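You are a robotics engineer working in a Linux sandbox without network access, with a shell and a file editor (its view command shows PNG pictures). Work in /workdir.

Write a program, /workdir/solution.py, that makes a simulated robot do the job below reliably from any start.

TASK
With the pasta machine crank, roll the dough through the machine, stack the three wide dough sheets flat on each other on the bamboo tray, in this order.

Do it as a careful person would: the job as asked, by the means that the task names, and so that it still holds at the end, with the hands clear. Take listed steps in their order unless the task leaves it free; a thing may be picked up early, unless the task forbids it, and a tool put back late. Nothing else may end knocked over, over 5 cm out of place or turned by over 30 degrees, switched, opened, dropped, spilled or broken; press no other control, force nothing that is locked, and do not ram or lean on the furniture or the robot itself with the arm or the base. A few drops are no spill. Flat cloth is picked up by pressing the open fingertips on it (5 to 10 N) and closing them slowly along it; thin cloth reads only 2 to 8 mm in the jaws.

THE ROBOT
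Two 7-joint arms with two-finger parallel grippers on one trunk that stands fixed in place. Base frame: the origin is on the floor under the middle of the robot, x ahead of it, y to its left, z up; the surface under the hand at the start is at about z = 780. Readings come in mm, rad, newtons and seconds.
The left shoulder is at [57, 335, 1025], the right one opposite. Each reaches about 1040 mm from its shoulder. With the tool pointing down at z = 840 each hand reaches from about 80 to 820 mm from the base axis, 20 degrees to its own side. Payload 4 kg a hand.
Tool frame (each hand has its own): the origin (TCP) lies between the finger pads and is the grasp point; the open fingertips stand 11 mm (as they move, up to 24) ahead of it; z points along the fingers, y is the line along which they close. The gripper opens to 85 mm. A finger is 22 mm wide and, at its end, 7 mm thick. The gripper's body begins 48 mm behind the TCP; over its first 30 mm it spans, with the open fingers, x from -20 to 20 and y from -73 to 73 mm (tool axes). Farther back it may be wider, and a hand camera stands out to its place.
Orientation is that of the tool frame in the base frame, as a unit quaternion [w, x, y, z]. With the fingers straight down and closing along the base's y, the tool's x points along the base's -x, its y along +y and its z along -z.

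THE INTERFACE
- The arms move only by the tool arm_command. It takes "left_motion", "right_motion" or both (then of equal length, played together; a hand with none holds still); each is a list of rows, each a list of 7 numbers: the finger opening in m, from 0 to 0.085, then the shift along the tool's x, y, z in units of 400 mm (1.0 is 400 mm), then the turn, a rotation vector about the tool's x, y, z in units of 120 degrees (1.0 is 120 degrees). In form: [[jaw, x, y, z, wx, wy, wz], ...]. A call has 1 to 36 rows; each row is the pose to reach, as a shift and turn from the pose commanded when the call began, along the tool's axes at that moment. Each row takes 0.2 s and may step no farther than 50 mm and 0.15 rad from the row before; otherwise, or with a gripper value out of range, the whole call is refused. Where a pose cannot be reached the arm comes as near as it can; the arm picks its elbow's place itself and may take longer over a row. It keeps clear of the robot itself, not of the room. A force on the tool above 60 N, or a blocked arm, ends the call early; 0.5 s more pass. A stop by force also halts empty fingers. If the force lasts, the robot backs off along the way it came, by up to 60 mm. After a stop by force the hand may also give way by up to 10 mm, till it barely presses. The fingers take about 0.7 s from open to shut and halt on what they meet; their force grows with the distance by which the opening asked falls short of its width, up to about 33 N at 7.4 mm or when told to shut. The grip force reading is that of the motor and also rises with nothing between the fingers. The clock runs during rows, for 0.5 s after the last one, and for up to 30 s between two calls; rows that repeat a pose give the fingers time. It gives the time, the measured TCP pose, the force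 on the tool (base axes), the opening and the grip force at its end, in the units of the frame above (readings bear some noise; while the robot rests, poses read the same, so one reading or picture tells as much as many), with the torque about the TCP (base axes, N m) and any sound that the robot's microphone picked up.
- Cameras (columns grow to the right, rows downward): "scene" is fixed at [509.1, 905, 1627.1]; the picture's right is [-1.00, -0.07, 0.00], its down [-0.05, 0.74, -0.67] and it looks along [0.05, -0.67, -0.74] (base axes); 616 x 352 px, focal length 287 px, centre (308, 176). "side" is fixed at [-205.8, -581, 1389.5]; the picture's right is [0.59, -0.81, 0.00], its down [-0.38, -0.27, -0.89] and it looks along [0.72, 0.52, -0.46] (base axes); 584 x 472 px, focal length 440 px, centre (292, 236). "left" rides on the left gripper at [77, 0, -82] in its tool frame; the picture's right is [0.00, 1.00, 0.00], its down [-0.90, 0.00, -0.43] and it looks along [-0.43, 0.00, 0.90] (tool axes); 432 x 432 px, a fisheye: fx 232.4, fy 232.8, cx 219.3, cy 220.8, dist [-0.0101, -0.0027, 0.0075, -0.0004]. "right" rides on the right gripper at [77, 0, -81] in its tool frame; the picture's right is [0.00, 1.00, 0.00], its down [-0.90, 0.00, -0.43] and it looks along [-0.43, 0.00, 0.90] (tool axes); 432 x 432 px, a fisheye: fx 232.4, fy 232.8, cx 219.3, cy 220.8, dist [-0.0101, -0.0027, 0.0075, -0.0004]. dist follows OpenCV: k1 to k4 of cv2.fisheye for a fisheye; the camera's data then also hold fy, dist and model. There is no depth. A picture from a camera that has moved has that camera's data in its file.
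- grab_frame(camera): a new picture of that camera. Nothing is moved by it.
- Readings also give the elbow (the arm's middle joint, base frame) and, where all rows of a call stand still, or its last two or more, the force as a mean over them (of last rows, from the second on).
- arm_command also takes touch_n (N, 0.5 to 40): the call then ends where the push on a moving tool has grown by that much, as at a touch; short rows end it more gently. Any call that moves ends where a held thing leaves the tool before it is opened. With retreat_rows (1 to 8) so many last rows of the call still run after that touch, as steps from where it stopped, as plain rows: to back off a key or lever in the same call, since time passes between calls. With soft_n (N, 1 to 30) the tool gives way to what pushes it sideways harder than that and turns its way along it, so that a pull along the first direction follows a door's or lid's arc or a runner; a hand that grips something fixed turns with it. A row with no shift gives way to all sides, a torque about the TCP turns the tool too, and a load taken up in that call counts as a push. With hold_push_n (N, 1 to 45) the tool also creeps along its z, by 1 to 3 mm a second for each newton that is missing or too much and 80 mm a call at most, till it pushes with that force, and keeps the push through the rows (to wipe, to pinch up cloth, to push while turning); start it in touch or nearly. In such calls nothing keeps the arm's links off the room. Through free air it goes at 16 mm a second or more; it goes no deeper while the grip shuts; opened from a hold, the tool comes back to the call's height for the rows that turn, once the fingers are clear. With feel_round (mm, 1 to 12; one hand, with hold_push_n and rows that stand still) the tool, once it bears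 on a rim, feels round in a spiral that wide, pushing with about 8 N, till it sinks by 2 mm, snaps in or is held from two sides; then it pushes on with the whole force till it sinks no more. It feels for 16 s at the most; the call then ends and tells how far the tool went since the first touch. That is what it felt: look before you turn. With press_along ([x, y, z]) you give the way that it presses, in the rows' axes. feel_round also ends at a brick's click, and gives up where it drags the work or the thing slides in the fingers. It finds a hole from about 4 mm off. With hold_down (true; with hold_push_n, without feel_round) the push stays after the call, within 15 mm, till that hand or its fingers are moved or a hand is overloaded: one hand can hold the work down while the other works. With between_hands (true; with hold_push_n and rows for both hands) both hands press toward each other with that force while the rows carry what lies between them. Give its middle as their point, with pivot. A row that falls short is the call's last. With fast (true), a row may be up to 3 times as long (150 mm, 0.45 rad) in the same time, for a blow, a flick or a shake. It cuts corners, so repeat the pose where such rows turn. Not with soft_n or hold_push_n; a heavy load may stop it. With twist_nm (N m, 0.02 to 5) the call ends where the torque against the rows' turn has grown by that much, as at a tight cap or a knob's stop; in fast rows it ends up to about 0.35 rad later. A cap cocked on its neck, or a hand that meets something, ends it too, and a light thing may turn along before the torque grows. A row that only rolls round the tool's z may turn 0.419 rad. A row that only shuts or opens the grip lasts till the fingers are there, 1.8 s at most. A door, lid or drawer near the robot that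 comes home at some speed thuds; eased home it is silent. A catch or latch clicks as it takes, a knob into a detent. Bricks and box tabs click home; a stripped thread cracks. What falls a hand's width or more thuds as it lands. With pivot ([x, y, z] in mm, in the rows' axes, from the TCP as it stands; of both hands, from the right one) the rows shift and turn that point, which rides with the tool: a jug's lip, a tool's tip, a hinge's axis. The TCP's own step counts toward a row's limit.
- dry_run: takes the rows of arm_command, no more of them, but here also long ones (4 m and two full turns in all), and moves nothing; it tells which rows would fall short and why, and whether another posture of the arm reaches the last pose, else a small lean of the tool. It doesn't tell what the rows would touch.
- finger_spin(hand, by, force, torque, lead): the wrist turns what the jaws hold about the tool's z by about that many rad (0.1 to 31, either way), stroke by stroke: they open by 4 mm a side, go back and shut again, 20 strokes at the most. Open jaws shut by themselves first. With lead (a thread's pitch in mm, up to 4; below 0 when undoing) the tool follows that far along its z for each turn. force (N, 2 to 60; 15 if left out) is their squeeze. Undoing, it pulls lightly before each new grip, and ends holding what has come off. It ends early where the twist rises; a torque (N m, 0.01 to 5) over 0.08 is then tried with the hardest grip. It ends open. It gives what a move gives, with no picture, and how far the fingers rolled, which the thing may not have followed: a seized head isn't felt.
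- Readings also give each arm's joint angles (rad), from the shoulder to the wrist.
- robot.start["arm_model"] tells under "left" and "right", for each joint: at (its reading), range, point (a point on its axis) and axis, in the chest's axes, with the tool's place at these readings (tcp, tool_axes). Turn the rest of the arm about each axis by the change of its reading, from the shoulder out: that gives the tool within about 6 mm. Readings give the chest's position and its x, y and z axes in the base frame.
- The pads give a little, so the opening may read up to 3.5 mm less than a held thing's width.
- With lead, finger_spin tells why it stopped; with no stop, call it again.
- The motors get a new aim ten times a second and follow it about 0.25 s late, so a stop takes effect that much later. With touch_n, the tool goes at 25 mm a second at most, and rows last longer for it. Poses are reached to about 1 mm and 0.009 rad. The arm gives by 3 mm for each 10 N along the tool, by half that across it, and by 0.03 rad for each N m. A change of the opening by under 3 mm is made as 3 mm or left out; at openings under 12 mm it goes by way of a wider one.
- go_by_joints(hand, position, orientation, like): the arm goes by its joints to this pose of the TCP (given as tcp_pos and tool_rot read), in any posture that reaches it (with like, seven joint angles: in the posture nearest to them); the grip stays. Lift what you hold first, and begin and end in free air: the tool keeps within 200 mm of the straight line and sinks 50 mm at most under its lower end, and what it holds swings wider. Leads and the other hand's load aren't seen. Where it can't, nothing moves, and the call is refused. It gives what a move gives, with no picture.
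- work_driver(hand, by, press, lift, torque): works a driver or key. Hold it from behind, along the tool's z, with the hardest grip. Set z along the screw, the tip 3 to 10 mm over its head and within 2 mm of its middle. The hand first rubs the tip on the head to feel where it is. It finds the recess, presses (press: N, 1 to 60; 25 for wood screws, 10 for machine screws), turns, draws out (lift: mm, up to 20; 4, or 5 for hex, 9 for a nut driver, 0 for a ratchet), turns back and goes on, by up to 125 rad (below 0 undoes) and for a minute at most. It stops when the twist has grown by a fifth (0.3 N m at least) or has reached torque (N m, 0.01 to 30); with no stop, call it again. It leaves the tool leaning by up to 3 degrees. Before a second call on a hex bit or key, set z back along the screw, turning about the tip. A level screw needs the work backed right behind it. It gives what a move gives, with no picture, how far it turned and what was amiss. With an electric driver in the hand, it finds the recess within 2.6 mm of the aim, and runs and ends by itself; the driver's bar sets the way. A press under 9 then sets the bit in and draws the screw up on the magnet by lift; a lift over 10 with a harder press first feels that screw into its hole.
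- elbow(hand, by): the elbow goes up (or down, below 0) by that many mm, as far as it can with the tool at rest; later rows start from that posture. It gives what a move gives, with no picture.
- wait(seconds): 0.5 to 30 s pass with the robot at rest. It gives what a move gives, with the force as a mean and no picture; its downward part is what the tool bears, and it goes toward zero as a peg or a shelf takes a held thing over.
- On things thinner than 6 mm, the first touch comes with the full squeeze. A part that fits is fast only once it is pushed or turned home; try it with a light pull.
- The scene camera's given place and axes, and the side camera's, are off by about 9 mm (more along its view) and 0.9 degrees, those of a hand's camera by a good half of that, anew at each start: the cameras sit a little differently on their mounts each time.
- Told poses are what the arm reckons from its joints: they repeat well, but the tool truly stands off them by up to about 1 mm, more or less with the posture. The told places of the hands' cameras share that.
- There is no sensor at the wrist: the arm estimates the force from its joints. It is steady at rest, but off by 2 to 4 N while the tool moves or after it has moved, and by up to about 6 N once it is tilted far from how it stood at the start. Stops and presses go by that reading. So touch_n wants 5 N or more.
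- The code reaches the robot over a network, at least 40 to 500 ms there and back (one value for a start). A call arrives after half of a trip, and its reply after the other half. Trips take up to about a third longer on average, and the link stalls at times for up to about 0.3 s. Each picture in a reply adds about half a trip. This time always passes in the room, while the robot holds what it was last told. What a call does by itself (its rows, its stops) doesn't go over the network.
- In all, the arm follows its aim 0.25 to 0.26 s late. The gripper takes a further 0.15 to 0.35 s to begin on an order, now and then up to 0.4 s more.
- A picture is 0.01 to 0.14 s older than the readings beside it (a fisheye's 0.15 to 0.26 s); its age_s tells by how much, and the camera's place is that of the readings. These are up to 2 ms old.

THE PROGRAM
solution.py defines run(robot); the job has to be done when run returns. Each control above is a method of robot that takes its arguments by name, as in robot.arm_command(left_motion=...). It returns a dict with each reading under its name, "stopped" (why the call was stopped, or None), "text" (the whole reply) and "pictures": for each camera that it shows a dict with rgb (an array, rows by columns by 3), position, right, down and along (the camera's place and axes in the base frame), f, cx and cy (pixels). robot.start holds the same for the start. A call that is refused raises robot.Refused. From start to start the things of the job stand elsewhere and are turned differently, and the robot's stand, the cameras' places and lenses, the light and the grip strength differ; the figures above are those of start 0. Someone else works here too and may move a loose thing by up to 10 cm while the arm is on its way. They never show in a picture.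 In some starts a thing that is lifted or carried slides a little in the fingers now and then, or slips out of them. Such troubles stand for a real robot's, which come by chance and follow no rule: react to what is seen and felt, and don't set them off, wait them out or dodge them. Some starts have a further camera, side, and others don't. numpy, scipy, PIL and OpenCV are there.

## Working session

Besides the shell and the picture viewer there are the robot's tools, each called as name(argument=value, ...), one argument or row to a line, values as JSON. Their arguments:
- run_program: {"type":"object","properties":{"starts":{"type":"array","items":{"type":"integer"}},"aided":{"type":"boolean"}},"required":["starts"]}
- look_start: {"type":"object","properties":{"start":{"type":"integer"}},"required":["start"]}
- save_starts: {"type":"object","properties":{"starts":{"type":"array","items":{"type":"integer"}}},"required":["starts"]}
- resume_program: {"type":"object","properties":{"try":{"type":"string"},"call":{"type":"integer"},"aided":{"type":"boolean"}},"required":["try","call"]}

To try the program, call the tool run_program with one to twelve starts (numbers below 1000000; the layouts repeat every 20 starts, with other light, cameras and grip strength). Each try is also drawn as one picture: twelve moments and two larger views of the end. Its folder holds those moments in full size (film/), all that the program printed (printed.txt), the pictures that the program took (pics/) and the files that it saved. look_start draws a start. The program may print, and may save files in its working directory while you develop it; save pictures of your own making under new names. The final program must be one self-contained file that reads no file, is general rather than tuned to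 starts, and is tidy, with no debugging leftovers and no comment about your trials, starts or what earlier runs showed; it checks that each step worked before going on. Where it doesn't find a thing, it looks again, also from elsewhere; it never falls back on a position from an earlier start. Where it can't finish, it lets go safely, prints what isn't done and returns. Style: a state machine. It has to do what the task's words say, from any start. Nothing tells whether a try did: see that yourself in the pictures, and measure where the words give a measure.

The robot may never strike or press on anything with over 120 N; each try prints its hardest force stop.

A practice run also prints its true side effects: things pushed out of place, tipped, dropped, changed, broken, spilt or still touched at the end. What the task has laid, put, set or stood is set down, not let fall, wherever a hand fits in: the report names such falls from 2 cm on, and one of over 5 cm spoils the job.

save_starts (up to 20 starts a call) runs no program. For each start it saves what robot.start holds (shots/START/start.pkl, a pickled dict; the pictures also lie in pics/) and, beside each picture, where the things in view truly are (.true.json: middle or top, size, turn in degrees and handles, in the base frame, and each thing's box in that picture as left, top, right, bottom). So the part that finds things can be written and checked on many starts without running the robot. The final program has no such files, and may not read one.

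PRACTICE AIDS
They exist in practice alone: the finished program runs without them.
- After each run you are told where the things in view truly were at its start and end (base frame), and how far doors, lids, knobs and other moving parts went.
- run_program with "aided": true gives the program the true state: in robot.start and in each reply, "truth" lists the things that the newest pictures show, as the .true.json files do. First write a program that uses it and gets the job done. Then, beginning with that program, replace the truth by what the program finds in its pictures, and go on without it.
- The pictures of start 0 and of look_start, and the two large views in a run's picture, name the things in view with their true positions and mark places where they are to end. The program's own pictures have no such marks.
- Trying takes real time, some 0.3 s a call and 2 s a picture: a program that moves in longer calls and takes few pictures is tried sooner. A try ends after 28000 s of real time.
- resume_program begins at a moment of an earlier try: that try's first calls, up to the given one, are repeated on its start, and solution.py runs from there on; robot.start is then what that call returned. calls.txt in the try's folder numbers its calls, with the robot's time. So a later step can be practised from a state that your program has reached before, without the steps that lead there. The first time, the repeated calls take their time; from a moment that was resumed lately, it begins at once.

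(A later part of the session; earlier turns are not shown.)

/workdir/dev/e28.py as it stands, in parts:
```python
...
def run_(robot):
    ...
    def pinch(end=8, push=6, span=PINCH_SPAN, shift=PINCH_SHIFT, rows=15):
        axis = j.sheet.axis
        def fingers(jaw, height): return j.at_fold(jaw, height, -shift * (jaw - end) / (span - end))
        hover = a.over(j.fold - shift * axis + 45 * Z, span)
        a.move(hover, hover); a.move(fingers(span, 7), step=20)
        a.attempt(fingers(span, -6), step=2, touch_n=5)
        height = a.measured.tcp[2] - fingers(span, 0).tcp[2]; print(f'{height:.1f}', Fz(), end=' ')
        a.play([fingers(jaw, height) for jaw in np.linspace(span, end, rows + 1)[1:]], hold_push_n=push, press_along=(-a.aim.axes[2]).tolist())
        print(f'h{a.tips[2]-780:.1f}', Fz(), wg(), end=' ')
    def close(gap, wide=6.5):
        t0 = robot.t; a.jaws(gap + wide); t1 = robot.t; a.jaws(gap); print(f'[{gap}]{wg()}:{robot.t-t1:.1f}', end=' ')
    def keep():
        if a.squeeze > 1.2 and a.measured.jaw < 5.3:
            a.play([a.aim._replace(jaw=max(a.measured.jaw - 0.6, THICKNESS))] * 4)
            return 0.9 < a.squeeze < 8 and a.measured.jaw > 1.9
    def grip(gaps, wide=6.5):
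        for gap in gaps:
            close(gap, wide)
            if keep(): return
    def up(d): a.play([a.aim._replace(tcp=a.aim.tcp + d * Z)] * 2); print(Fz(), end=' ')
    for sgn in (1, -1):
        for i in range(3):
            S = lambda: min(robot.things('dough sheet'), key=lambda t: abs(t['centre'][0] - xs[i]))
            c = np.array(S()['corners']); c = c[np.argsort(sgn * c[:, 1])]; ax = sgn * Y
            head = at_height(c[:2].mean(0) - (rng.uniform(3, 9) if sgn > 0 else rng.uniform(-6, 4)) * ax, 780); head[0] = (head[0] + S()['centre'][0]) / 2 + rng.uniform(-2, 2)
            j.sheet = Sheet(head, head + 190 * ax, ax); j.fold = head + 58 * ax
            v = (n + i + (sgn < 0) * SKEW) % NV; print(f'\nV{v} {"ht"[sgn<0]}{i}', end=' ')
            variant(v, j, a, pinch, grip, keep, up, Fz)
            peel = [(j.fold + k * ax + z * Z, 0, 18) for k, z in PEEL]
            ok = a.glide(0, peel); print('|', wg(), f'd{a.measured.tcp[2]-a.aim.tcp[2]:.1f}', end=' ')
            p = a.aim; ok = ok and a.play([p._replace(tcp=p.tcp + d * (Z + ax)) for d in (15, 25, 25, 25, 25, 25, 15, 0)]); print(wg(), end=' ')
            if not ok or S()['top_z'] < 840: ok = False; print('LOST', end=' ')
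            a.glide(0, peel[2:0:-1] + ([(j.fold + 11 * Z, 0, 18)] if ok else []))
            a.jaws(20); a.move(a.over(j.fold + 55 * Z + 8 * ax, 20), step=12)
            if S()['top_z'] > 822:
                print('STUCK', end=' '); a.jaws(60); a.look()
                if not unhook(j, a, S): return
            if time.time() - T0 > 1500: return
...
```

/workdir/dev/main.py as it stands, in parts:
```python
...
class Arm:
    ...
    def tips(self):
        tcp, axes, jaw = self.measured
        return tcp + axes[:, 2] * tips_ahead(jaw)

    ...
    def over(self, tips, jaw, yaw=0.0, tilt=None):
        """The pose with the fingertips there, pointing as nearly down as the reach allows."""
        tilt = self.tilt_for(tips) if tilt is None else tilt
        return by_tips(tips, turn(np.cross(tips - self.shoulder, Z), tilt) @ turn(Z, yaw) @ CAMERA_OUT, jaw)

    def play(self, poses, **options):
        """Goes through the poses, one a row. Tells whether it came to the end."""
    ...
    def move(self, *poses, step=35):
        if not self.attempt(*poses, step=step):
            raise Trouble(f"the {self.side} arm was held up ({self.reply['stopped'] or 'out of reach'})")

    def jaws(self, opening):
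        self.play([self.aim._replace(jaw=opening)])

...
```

```bash
cd /workdir && python3 - <<'E'
s=open('dev/e28.py').read()
a=s.index("            peel = ["); b=s.index("            a.jaws(20); a.move(a.over(j.fold + 55")
s=s[:a]+"            a.move(a.aim._replace(tcp=a.aim.tcp + 9 * Z))\n"+s[b:]
s=s.replace("a.jaws(20); a.move(a.over(j.fold + 55 * Z + 8 * ax, 20), step=12)","print('|', wg(), end=' '); a.jaws(20); a.move(a.over(j.fold + 55 * Z + 8 * ax, 20), step=20)")
s=s.replace("t0 = robot.t; a.jaws(gap + wide); t1 = robot.t;","wide and a.jaws(gap + wide); t1 = robot.t;").replace("robot.t-t1:.1f","robot.t-t1-lat:.1f")
s=s.replace("    for sgn in (1, -1):","    t = robot.t; a.play([a.aim]); lat = robot.t - t - 0.7\n    for sgn in (1, -1):")
s=s.replace("; print(f'{height:.1f}', Fz(), end=' ')","").replace("print(f'h{a.tips[2]-780:.1f}', Fz(), wg(), end=' ')","print(wg(), end=' ')").replace("> 1500","> 900")
open('dev/e29.py','w').write(s)
E
cat > dev/v29.py <<'E'
NV, SKEW = 3, 1
def variant(v, j, a, pinch, grip, keep, up, Fz):
    if v == 0: pinch(end=14, rows=13); up(2); grip([5.5], 0)
    if v == 1: pinch(end=14, rows=13); up(7); grip([5.5], 0)
    if v == 2: pinch(end=19, rows=12); up(2); grip([5.5], 0)
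E
cat dev/main.py dev/wrap.py dev/e29.py dev/v29.py > solution.py
```

```text
(no output)
```

run_program(
  starts=[103,110,139,160,121,172],
  aided=true,
)

```text
start 103: the program ran to its end; ended at 95 s after 61 calls; force stops 0; side effects: none; picture: runs/054_start103/film.png
truly, at the start (base frame, mm): pasta machine crank middle [503.0, -445.0, 871.0], turned to -0.0 degrees (shut 0.0, open 360.0); flattened dough piece middle [532.0, -497.0, 901.0]; dough sheet middle [804.0, -226.0, 782.0]; dough sheet middle [740.0, -236.0, 782.0]; dough sheet middle [676.0, -235.0, 782.0]; bamboo tray middle [727.0, 509.0, 796.0], turned -92.0 degrees; purple spatula middle [522.0, -246.0, 784.0], turned -151.0 degrees; dough lump middle [616.0, 124.0, 827.0]; floury dough bowl middle [608.0, 108.0, 827.0], turned -90.0 degrees; plain roller middle [566.0, -498.0, 880.0], turned to -0.0 degrees (shut 0.0, open 360.0); thickness dial middle [668.0, -486.0, 880.0], turned to 45.0 degrees (shut 0.0, open 270.0); left wide noodle roller middle [563.0, -550.0, 887.0], turned to 0.0 degrees (shut 0.0, open 360.0); right wide noodle roller middle [562.0, -567.0, 887.0], turned to 0.0 degrees (shut 0.0, open 360.0); dough ball middle [797.0, 155.0, 797.0]; left fine noodle roller middle [561.0, -585.0, 887.0], turned to 0.0 degrees (shut 0.0, open 360.0); dough ball middle [811.0, 107.0, 797.0]
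truly, at the end (base frame, mm): pasta machine crank middle [503.0, -445.0, 871.0], turned to -0.0 degrees (shut 0.0, open 360.0); flattened dough piece middle [532.0, -497.0, 901.0]; dough sheet middle [806.0, -225.0, 783.0]; dough sheet middle [740.0, -236.0, 784.0]; dough sheet middle [673.0, -236.0, 784.0]; bamboo tray middle [727.0, 509.0, 796.0], turned -92.0 degrees; dough ball middle [864.0, -43.0, 795.0]; dough ball middle [910.0, -35.0, 795.0]; dough ball middle [862.0, 11.0, 795.0]; dough ball middle [909.0, 13.0, 796.0]; dough ball middle [867.0, 59.0, 797.0]; purple spatula middle [519.0, -247.0, 784.0], turned -151.0 degrees; dough lump middle [616.0, 124.0, 827.0]; floury dough bowl middle [608.0, 108.0, 827.0], turned -90.0 degrees; dough ball middle [911.0, 66.0, 796.0]; dough ball middle [811.0, 107.0, 797.0]
truly, parts that move: pasta machine crank turns from 0 (shut) to 360 (open) degrees: -0 at the start, -0 to -0 on the way, -0 at the end; plain roller turns from 0 (shut) to 360 (open) degrees: -0 at the start, -0 to -0 on the way, -0 at the end; thickness dial turns from 0 (shut) to 270 (open) degrees: 45 at the start, 45 to 45 on the way, 45 at the end; left wide noodle roller turns from 0 (shut) to 360 (open) degrees: 0 at the start, 0 to 0 on the way, 0 at the end; right wide noodle roller turns from 0 (shut) to 360 (open) degrees: 0 at the start, 0 to 0 on the way, 0 at the end; left fine noodle roller turns from 0 (shut) to 360 (open) degrees: 0 at the start, 0 to 0 on the way, 0 at the end; right fine noodle roller turns from 0 (shut) to 360 (open) degrees: 0 at the start, 0 to 0 on the way, 0 at the end

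start 110: the program ran to its end; ended at 92 s after 60 calls; force stops 0; side effects: none; picture: runs/054_start110/film.png
truly, at the start (base frame, mm): pasta machine crank middle [503.0, -445.0, 871.0], turned to -0.0 degrees (shut 0.0, open 360.0); flattened dough piece middle [532.0, -497.0, 901.0]; dough sheet middle [804.0, -226.0, 782.0]; dough sheet middle [740.0, -236.0, 782.0]; dough sheet middle [676.0, -235.0, 782.0]; bamboo tray middle [733.0, 463.0, 796.0], turned -90.0 degrees; dough lump middle [616.0, 124.0, 827.0]; floury dough bowl middle [608.0, 108.0, 827.0], turned -90.0 degrees; purple spatula middle [522.0, -246.0, 784.0], turned -151.0 degrees; plain roller middle [566.0, -498.0, 880.0], turned to -0.0 degrees (shut 0.0, open 360.0); left wide noodle roller middle [563.0, -550.0, 887.0], turned to 0.0 degrees (shut 0.0, open 360.0); thickness dial middle [668.0, -486.0, 880.0], turned to 45.0 degrees (shut 0.0, open 270.0); right wide noodle roller middle [562.0, -567.0, 887.0], turned to 0.0 degrees (shut 0.0, open 360.0); left fine noodle roller middle [561.0, -585.0, 887.0], turned to 0.0 degrees (shut 0.0, open 360.0); right fine noodle roller middle [560.0, -602.0, 887.0], turned to 0.0 degrees (shut 0.0, open 360.0); dough ball middle [797.0, 155.0, 797.0]
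truly, at the end (base frame, mm): pasta machine crank middle [503.0, -445.0, 871.0], turned to -0.0 degrees (shut 0.0, open 360.0); flattened dough piece middle [532.0, -497.0, 901.0]; dough sheet middle [807.0, -226.0, 783.0]; dough sheet middle [740.0, -235.0, 784.0]; dough sheet middle [672.0, -235.0, 783.0]; bamboo tray middle [733.0, 463.0, 796.0], turned -90.0 degrees; dough ball middle [864.0, -43.0, 795.0]; dough ball middle [910.0, -35.0, 795.0]; dough ball middle [862.0, 11.0, 795.0]; dough ball middle [909.0, 13.0, 796.0]; dough lump middle [616.0, 124.0, 827.0]; dough ball middle [867.0, 59.0, 797.0]; floury dough bowl middle [608.0, 108.0, 827.0], turned -90.0 degrees; purple spatula middle [521.0, -246.0, 784.0], turned -152.0 degrees; dough ball middle [911.0, 66.0, 796.0]; dough ball middle [811.0, 107.0, 797.0]
truly, parts that move: pasta machine crank turns from 0 (shut) to 360 (open) degrees: -0 at the start, -0 to -0 on the way, -0 at the end; plain roller turns from 0 (shut) to 360 (open) degrees: -0 at the start, -0 to -0 on the way, -0 at the end; left wide noodle roller turns from 0 (shut) to 360 (open) degrees: 0 at the start, 0 to 0 on the way, 0 at the end; thickness dial turns from 0 (shut) to 270 (open) degrees: 45 at the start, 45 to 45 on the way, 45 at the end; right wide noodle roller turns from 0 (shut) to 360 (open) degrees: 0 at the start, 0 to 0 on the way, 0 at the end; left fine noodle roller turns from 0 (shut) to 360 (open) degrees: 0 at the start, 0 to 0 on the way, 0 at the end; right fine noodle roller turns from 0 (shut) to 360 (open) degrees: 0 at the start, 0 to 0 on the way, 0 at the end

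start 139: the program ran to its end; ended at 89 s after 60 calls; force stops 0; side effects: none; picture: runs/054_start139/film.png
truly, at the start (base frame, mm): pasta machine crank middle [503.0, -495.0, 871.0], turned to -0.0 degrees (shut 0.0, open 360.0); flattened dough piece middle [532.0, -547.0, 901.0]; dough sheet middle [804.0, -276.0, 782.0]; dough sheet middle [740.0, -286.0, 782.0]; dough sheet middle [676.0, -285.0, 782.0]; bamboo tray middle [712.0, 433.0, 796.0], turned -86.0 degrees; purple spatula middle [522.0, -296.0, 784.0], turned -151.0 degrees; plain roller middle [566.0, -548.0, 880.0], turned to -0.0 degrees (shut 0.0, open 360.0); dough lump middle [616.0, 74.0, 827.0]; floury dough bowl middle [608.0, 58.0, 827.0], turned -90.0 degrees; left wide noodle roller middle [563.0, -600.0, 887.0], turned to 0.0 degrees (shut 0.0, open 360.0); thickness dial middle [668.0, -536.0, 880.0], turned to 45.0 degrees (shut 0.0, open 270.0); right wide noodle roller middle [562.0, -617.0, 887.0], turned to 0.0 degrees (shut 0.0, open 360.0); left fine noodle roller middle [561.0, -635.0, 887.0], turned to 0.0 degrees (shut 0.0, open 360.0); right fine noodle roller middle [560.0, -652.0, 887.0], turned to 0.0 degrees (shut 0.0, open 360.0)
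truly, at the end (base frame, mm): pasta machine crank middle [503.0, -495.0, 871.0], turned to -0.0 degrees (shut 0.0, open 360.0); flattened dough piece middle [532.0, -547.0, 901.0]; dough sheet middle [807.0, -276.0, 783.0]; dough sheet middle [740.0, -286.0, 784.0]; dough sheet middle [672.0, -287.0, 783.0]; bamboo tray middle [712.0, 433.0, 796.0], turned -86.0 degrees; dough ball middle [864.0, -93.0, 795.0]; dough ball middle [910.0, -85.0, 795.0]; dough ball middle [862.0, -39.0, 795.0]; dough ball middle [909.0, -37.0, 796.0]; dough ball middle [867.0, 9.0, 797.0]; purple spatula middle [518.0, -298.0, 784.0], turned -149.0 degrees; dough ball middle [911.0, 16.0, 796.0]; dough ball middle [811.0, 57.0, 797.0]; dough ball middle [859.0, 54.0, 795.0]; thickness dial middle [668.0, -536.0, 880.0], turned to 45.0 degrees (shut 0.0, open 270.0)
truly, parts that move: pasta machine crank turns from 0 (shut) to 360 (open) degrees: -0 at the start, -0 to -0 on the way, -0 at the end; plain roller turns from 0 (shut) to 360 (open) degrees: -0 at the start, -0 to -0 on the way, -0 at the end; left wide noodle roller turns from 0 (shut) to 360 (open) degrees: 0 at the start, 0 to 0 on the way, 0 at the end; thickness dial turns from 0 (shut) to 270 (open) degrees: 45 at the start, 45 to 45 on the way, 45 at the end; right wide noodle roller turns from 0 (shut) to 360 (open) degrees: 0 at the start, 0 to 0 on the way, 0 at the end; left fine noodle roller turns from 0 (shut) to 360 (open) degrees: 0 at the start, 0 to 0 on the way, 0 at the end; right fine noodle roller turns from 0 (shut) to 360 (open) degrees: 0 at the start, 0 to 0 on the way, 0 at the end

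start 160: the program ran to its end; ended at 95 s after 60 calls; force stops 0; side effects: none; picture: runs/054_start160/film.png
truly, at the start (base frame, mm): pasta machine crank middle [503.0, -495.0, 871.0], turned to -0.0 degrees (shut 0.0, open 360.0); flattened dough piece middle [532.0, -547.0, 901.0]; dough sheet middle [804.0, -276.0, 782.0]; dough sheet middle [740.0, -286.0, 782.0]; dough sheet middle [676.0, -285.0, 782.0]; bamboo tray middle [718.0, 457.0, 796.0], turned -88.0 degrees; purple spatula middle [522.0, -296.0, 784.0], turned -151.0 degrees; dough lump middle [616.0, 74.0, 827.0]; floury dough bowl middle [608.0, 58.0, 827.0], turned -90.0 degrees; plain roller middle [566.0, -548.0, 880.0], turned to -0.0 degrees (shut 0.0, open 360.0); thickness dial middle [668.0, -536.0, 880.0], turned to 45.0 degrees (shut 0.0, open 270.0); left wide noodle roller middle [563.0, -600.0, 887.0], turned to 0.0 degrees (shut 0.0, open 360.0); right wide noodle roller middle [562.0, -617.0, 887.0], turned to 0.0 degrees (shut 0.0, open 360.0); left fine noodle roller middle [561.0, -635.0, 887.0], turned to 0.0 degrees (shut 0.0, open 360.0); right fine noodle roller middle [560.0, -652.0, 887.0], turned to 0.0 degrees (shut 0.0, open 360.0)
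truly, at the end (base frame, mm): pasta machine crank middle [503.0, -495.0, 871.0], turned to -0.0 degrees (shut 0.0, open 360.0); flattened dough piece middle [532.0, -547.0, 901.0]; dough sheet middle [807.0, -276.0, 783.0]; dough sheet middle [739.0, -285.0, 785.0]; dough sheet middle [672.0, -285.0, 783.0]; bamboo tray middle [718.0, 457.0, 796.0], turned -88.0 degrees; dough ball middle [864.0, -93.0, 795.0]; dough ball middle [910.0, -85.0, 795.0]; dough ball middle [862.0, -39.0, 795.0]; dough ball middle [909.0, -37.0, 796.0]; dough ball middle [867.0, 9.0, 797.0]; purple spatula middle [519.0, -297.0, 784.0], turned -150.0 degrees; dough ball middle [911.0, 16.0, 796.0]; dough ball middle [811.0, 57.0, 797.0]; dough ball middle [859.0, 54.0, 795.0]; thickness dial middle [668.0, -536.0, 880.0], turned to 45.0 degrees (shut 0.0, open 270.0)
truly, parts that move: pasta machine crank turns from 0 (shut) to 360 (open) degrees: -0 at the start, -0 to -0 on the way, -0 at the end; plain roller turns from 0 (shut) to 360 (open) degrees: -0 at the start, -0 to -0 on the way, -0 at the end; thickness dial turns from 0 (shut) to 270 (open) degrees: 45 at the start, 45 to 45 on the way, 45 at the end; left wide noodle roller turns from 0 (shut) to 360 (open) degrees: 0 at the start, 0 to 0 on the way, 0 at the end; right wide noodle roller turns from 0 (shut) to 360 (open) degrees: 0 at the start, 0 to 0 on the way, 0 at the end; left fine noodle roller turns from 0 (shut) to 360 (open) degrees: 0 at the start, 0 to 0 on the way, 0 at the end; right fine noodle roller turns from 0 (shut) to 360 (open) degrees: 0 at the start, 0 to 0 on the way, 0 at the end

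start 121: the program ran to its end; ended at 94 s after 62 calls; force stops 0; side effects: none; picture: runs/054_start121/film.png
truly, at the start (base frame, mm): pasta machine crank middle [503.0, -495.0, 871.0], turned to -0.0 degrees (shut 0.0, open 360.0); flattened dough piece middle [532.0, -547.0, 901.0]; dough sheet middle [804.0, -276.0, 782.0]; dough sheet middle [740.0, -286.0, 782.0]; dough sheet middle [676.0, -285.0, 782.0]; bamboo tray middle [636.0, 440.0, 796.0], turned -83.0 degrees; dough lump middle [616.0, 74.0, 827.0]; floury dough bowl middle [608.0, 58.0, 827.0], turned -90.0 degrees; purple spatula middle [522.0, -296.0, 784.0], turned -151.0 degrees; plain roller middle [566.0, -548.0, 880.0], turned to -0.0 degrees (shut 0.0, open 360.0); dough ball middle [797.0, 105.0, 797.0]; rested dough strip middle [778.0, 315.0, 791.0], its own corners [[694.0, 323.0, 791.0], [697.0, 295.0, 791.0], [862.0, 308.0, 790.0], [860.0, 337.0, 791.0]], 100% lying open; dough ball middle [811.0, 57.0, 797.0]; thickness dial middle [668.0, -536.0, 880.0], turned to 45.0 degrees (shut 0.0, open 270.0); left wide noodle roller middle [563.0, -600.0, 887.0], turned to 0.0 degrees (shut 0.0, open 360.0); rested dough strip middle [785.0, 354.0, 791.0], its own corners [[709.0, 359.0, 791.0], [713.0, 333.0, 790.0], [860.0, 350.0, 790.0], [857.0, 376.0, 790.0]], 100% lying open
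truly, at the end (base frame, mm): pasta machine crank middle [503.0, -495.0, 871.0], turned to -0.0 degrees (shut 0.0, open 360.0); flattened dough piece middle [532.0, -547.0, 901.0]; dough sheet middle [807.0, -276.0, 783.0]; dough sheet middle [739.0, -285.0, 784.0]; dough sheet middle [674.0, -286.0, 784.0]; bamboo tray middle [636.0, 440.0, 796.0], turned -83.0 degrees; dough ball middle [864.0, -93.0, 795.0]; dough ball middle [910.0, -85.0, 795.0]; dough ball middle [862.0, -39.0, 795.0]; dough lump middle [616.0, 74.0, 827.0]; dough ball middle [909.0, -37.0, 796.0]; floury dough bowl middle [608.0, 58.0, 827.0], turned -90.0 degrees; dough ball middle [867.0, 9.0, 797.0]; purple spatula middle [521.0, -297.0, 784.0], turned -148.0 degrees; dough ball middle [911.0, 16.0, 796.0]; dough ball middle [811.0, 57.0, 797.0]
truly, parts that move: pasta machine crank turns from 0 (shut) to 360 (open) degrees: -0 at the start, -0 to -0 on the way, -0 at the end; plain roller turns from 0 (shut) to 360 (open) degrees: -0 at the start, -0 to -0 on the way, -0 at the end; thickness dial turns from 0 (shut) to 270 (open) degrees: 45 at the start, 45 to 45 on the way, 45 at the end; left wide noodle roller turns from 0 (shut) to 360 (open) degrees: 0 at the start, 0 to 0 on the way, 0 at the end; right wide noodle roller turns from 0 (shut) to 360 (open) degrees: 0 at the start, 0 to 0 on the way, 0 at the end; left fine noodle roller turns from 0 (shut) to 360 (open) degrees: 0 at the start, 0 to 0 on the way, 0 at the end

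start 172: the program ran to its end; ended at 96 s after 61 calls; force stops 0; side effects: none; picture: runs/054_start172/film.png
truly, at the start (base frame, mm): pasta machine crank middle [503.0, -495.0, 871.0], turned to -0.0 degrees (shut 0.0, open 360.0); flattened dough piece middle [532.0, -547.0, 901.0]; dough sheet middle [804.0, -276.0, 782.0]; dough sheet middle [740.0, -286.0, 782.0]; dough sheet middle [676.0, -285.0, 782.0]; bamboo tray middle [695.0, 449.0, 796.0], turned -97.0 degrees; purple spatula middle [522.0, -296.0, 784.0], turned -151.0 degrees; dough lump middle [616.0, 74.0, 827.0]; floury dough bowl middle [608.0, 58.0, 827.0], turned -90.0 degrees; plain roller middle [566.0, -548.0, 880.0], turned to -0.0 degrees (shut 0.0, open 360.0)
truly, at the end (base frame, mm): pasta machine crank middle [503.0, -495.0, 871.0], turned to -0.0 degrees (shut 0.0, open 360.0); flattened dough piece middle [532.0, -547.0, 901.0]; dough sheet middle [810.0, -279.0, 783.0]; dough sheet middle [740.0, -285.0, 784.0]; dough sheet middle [673.0, -286.0, 784.0]; bamboo tray middle [695.0, 449.0, 796.0], turned -97.0 degrees; dough ball middle [864.0, -93.0, 795.0]; dough ball middle [910.0, -85.0, 795.0]; dough ball middle [862.0, -39.0, 795.0]; dough ball middle [909.0, -37.0, 796.0]; dough ball middle [867.0, 9.0, 797.0]; purple spatula middle [522.0, -296.0, 784.0], turned -150.0 degrees; dough ball middle [911.0, 16.0, 796.0]; dough ball middle [811.0, 57.0, 797.0]; dough ball middle [859.0, 54.0, 795.0]; thickness dial middle [668.0, -536.0, 880.0], turned to 45.0 degrees (shut 0.0, open 270.0)
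truly, parts that move: pasta machine crank turns from 0 (shut) to 360 (open) degrees: -0 at the start, -0 to -0 on the way, -0 at the end; plain roller turns from 0 (shut) to 360 (open) degrees: -0 at the start, -0 to -0 on the way, -0 at the end; thickness dial turns from 0 (shut) to 270 (open) degrees: 45 at the start, 45 to 45 on the way, 45 at the end; right wide noodle roller turns from 0 (shut) to 360 (open) degrees: 0 at the start, 0 to 0 on the way, 0 at the end; left fine noodle roller turns from 0 (shut) to 360 (open) degrees: 0 at the start, 0 to 0 on the way, 0 at the end; right fine noodle roller turns from 0 (shut) to 360 (open) degrees: 0 at the start, 0 to 0 on the way, 0 at the end
```

```bash
cd /workdir && cp dev/main.py solution.py; for r in runs/054_*; do tr -s ' \n' < $r/printed.txt | grep -v '^ *$' | sed "s/^\(V. ..\)/\1 ${r#*start}/"; done | sort | cut -c1-220
```

```text
V0 h0 110 6.0/0.4 F4 [5.5]5.2/2.1:1.1 | 4.7/1.2 
V0 h2 103 13.6/0.9 F5 [5.5]4.5/2.9:1.2 | 4.0/1.8 
V0 h2 121 13.3/1.2 F4 [5.5]3.2/6.0:1.2 | 2.9/4.9 
V0 h2 139 14.1/0.9 F4 [5.5]5.2/1.9:1.2 | 4.4/0.9 
V0 h2 160 14.1/0.1 F4 [5.5]4.8/1.6:1.2 | 4.8/1.2 
V0 h2 172 12.7/1.0 F5 [5.5]4.8/2.9:1.1 | 4.4/1.2 
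V0 t1 103 14.1/1.3 F4 [5.5]4.8/3.4:1.1 | 4.5/1.6 
V0 t1 121 12.5/0.8 F4 [5.5]4.1/3.7:1.2 | 3.5/2.2 
V0 t1 139 14.4/1.2 F5 [5.5]5.5/2.4:1.1 | 5.2/1.5 
V0 t1 160 14.4/0.9 F4 [5.5]4.8/2.1:1.1 | 4.8/1.3 
V0 t1 172 12.7/1.3 F6 [5.5]4.4/2.8:0.9 | 4.0/1.8 
V0 t2 110 13.5/1.2 F3 [5.5]3.9/3.2:1.1 | 3.6/1.6 
V1 h0 103 14.1/1.2 F0 [5.5]5.6/1.3:1.1 | 5.6/1.1 
V1 h0 121 13.3/1.1 F-1 [5.5]3.2/4.8:1.2 | 3.2/2.7 
V1 h0 139 14.4/0.7 F-2 [5.5]4.8/1.3:1.1 | 4.8/1.1 
V1 h0 160 14.1/0.7 F1 << row 1 the held thing left the tool; t>> [5.5]6.4/0.1:1.6 | 6.4/0.1 
V1 h0 172 13.3/0.6 F0 << row 1 the held thing left the tool; t>> [5.5]6.4/0.1:1.5 | 6.4/0.1 
V1 h1 110 13.5/1.2 F-1 [5.5]5.2/1.0:1.1 | 5.2/0.6 
V1 t0 110 13.5/0.2 F-1 [5.5]5.2/1.1:1.0 | 5.2/1.1 
V1 t2 103 13.6/1.0 F-0 [5.5]3.5/3.4:1.2 | 3.5/2.6 
V1 t2 121 12.5/0.5 F-0 [5.5]5.2/1.4:1.1 | 4.9/1.0 
V1 t2 139 13.7/1.1 F0 [5.5]3.7/2.4:1.1 | 3.7/1.5 
V1 t2 160 14.1/0.8 F0 [5.5]4.5/2.7:1.2 | 4.0/1.9 
V1 t2 172 12.3/1.0 F-1 [5.5]1.6/12.4:2.2 | 2.0/0.7 
V2 h1 103 19.2/0.8 F5 [5.5]5.1/2.0:1.4 | 4.8/1.2 
V2 h1 121 18.8/1.1 F2 [5.5]4.9/2.4:1.3 | 4.3/1.0 
V2 h1 139 19.2/1.1 F4 [5.5]6.3/1.9:1.1 | 5.5/0.8 
V2 h1 160 19.5/0.9 F4 [5.5]5.1/2.0:1.1 | 4.8/1.0 
V2 h1 172 18.5/0.9 F4 [5.5]4.0/3.3:1.5 | 3.6/2.2 
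V2 h2 110 19.2/0.2 F4 [5.5]5.2/2.5:1.5 | 4.7/0.8 
V2 t0 103 19.2/0.7 F3 [5.5]3.5/4.5:1.3 | 3.2/3.9 
V2 t0 121 18.0/0.7 F4 [5.5]1.7/21.7:1.8 | 3.2/1.6 
V2 t0 139 18.9/1.0 F4 [5.5]4.4/3.5:1.9 | 3.7/1.1 
V2 t0 160 18.9/1.8 F2 [5.5]6.4/2.2:1.3 | 6.1/0.9 
V2 t0 172 17.9/0.4 F3 [5.5]3.6/5.4:1.7 | 3.6/1.9 
V2 t1 110 19.2/0.0 F4 [5.5]4.4/2.5:1.3 | 3.9/1.6 
```

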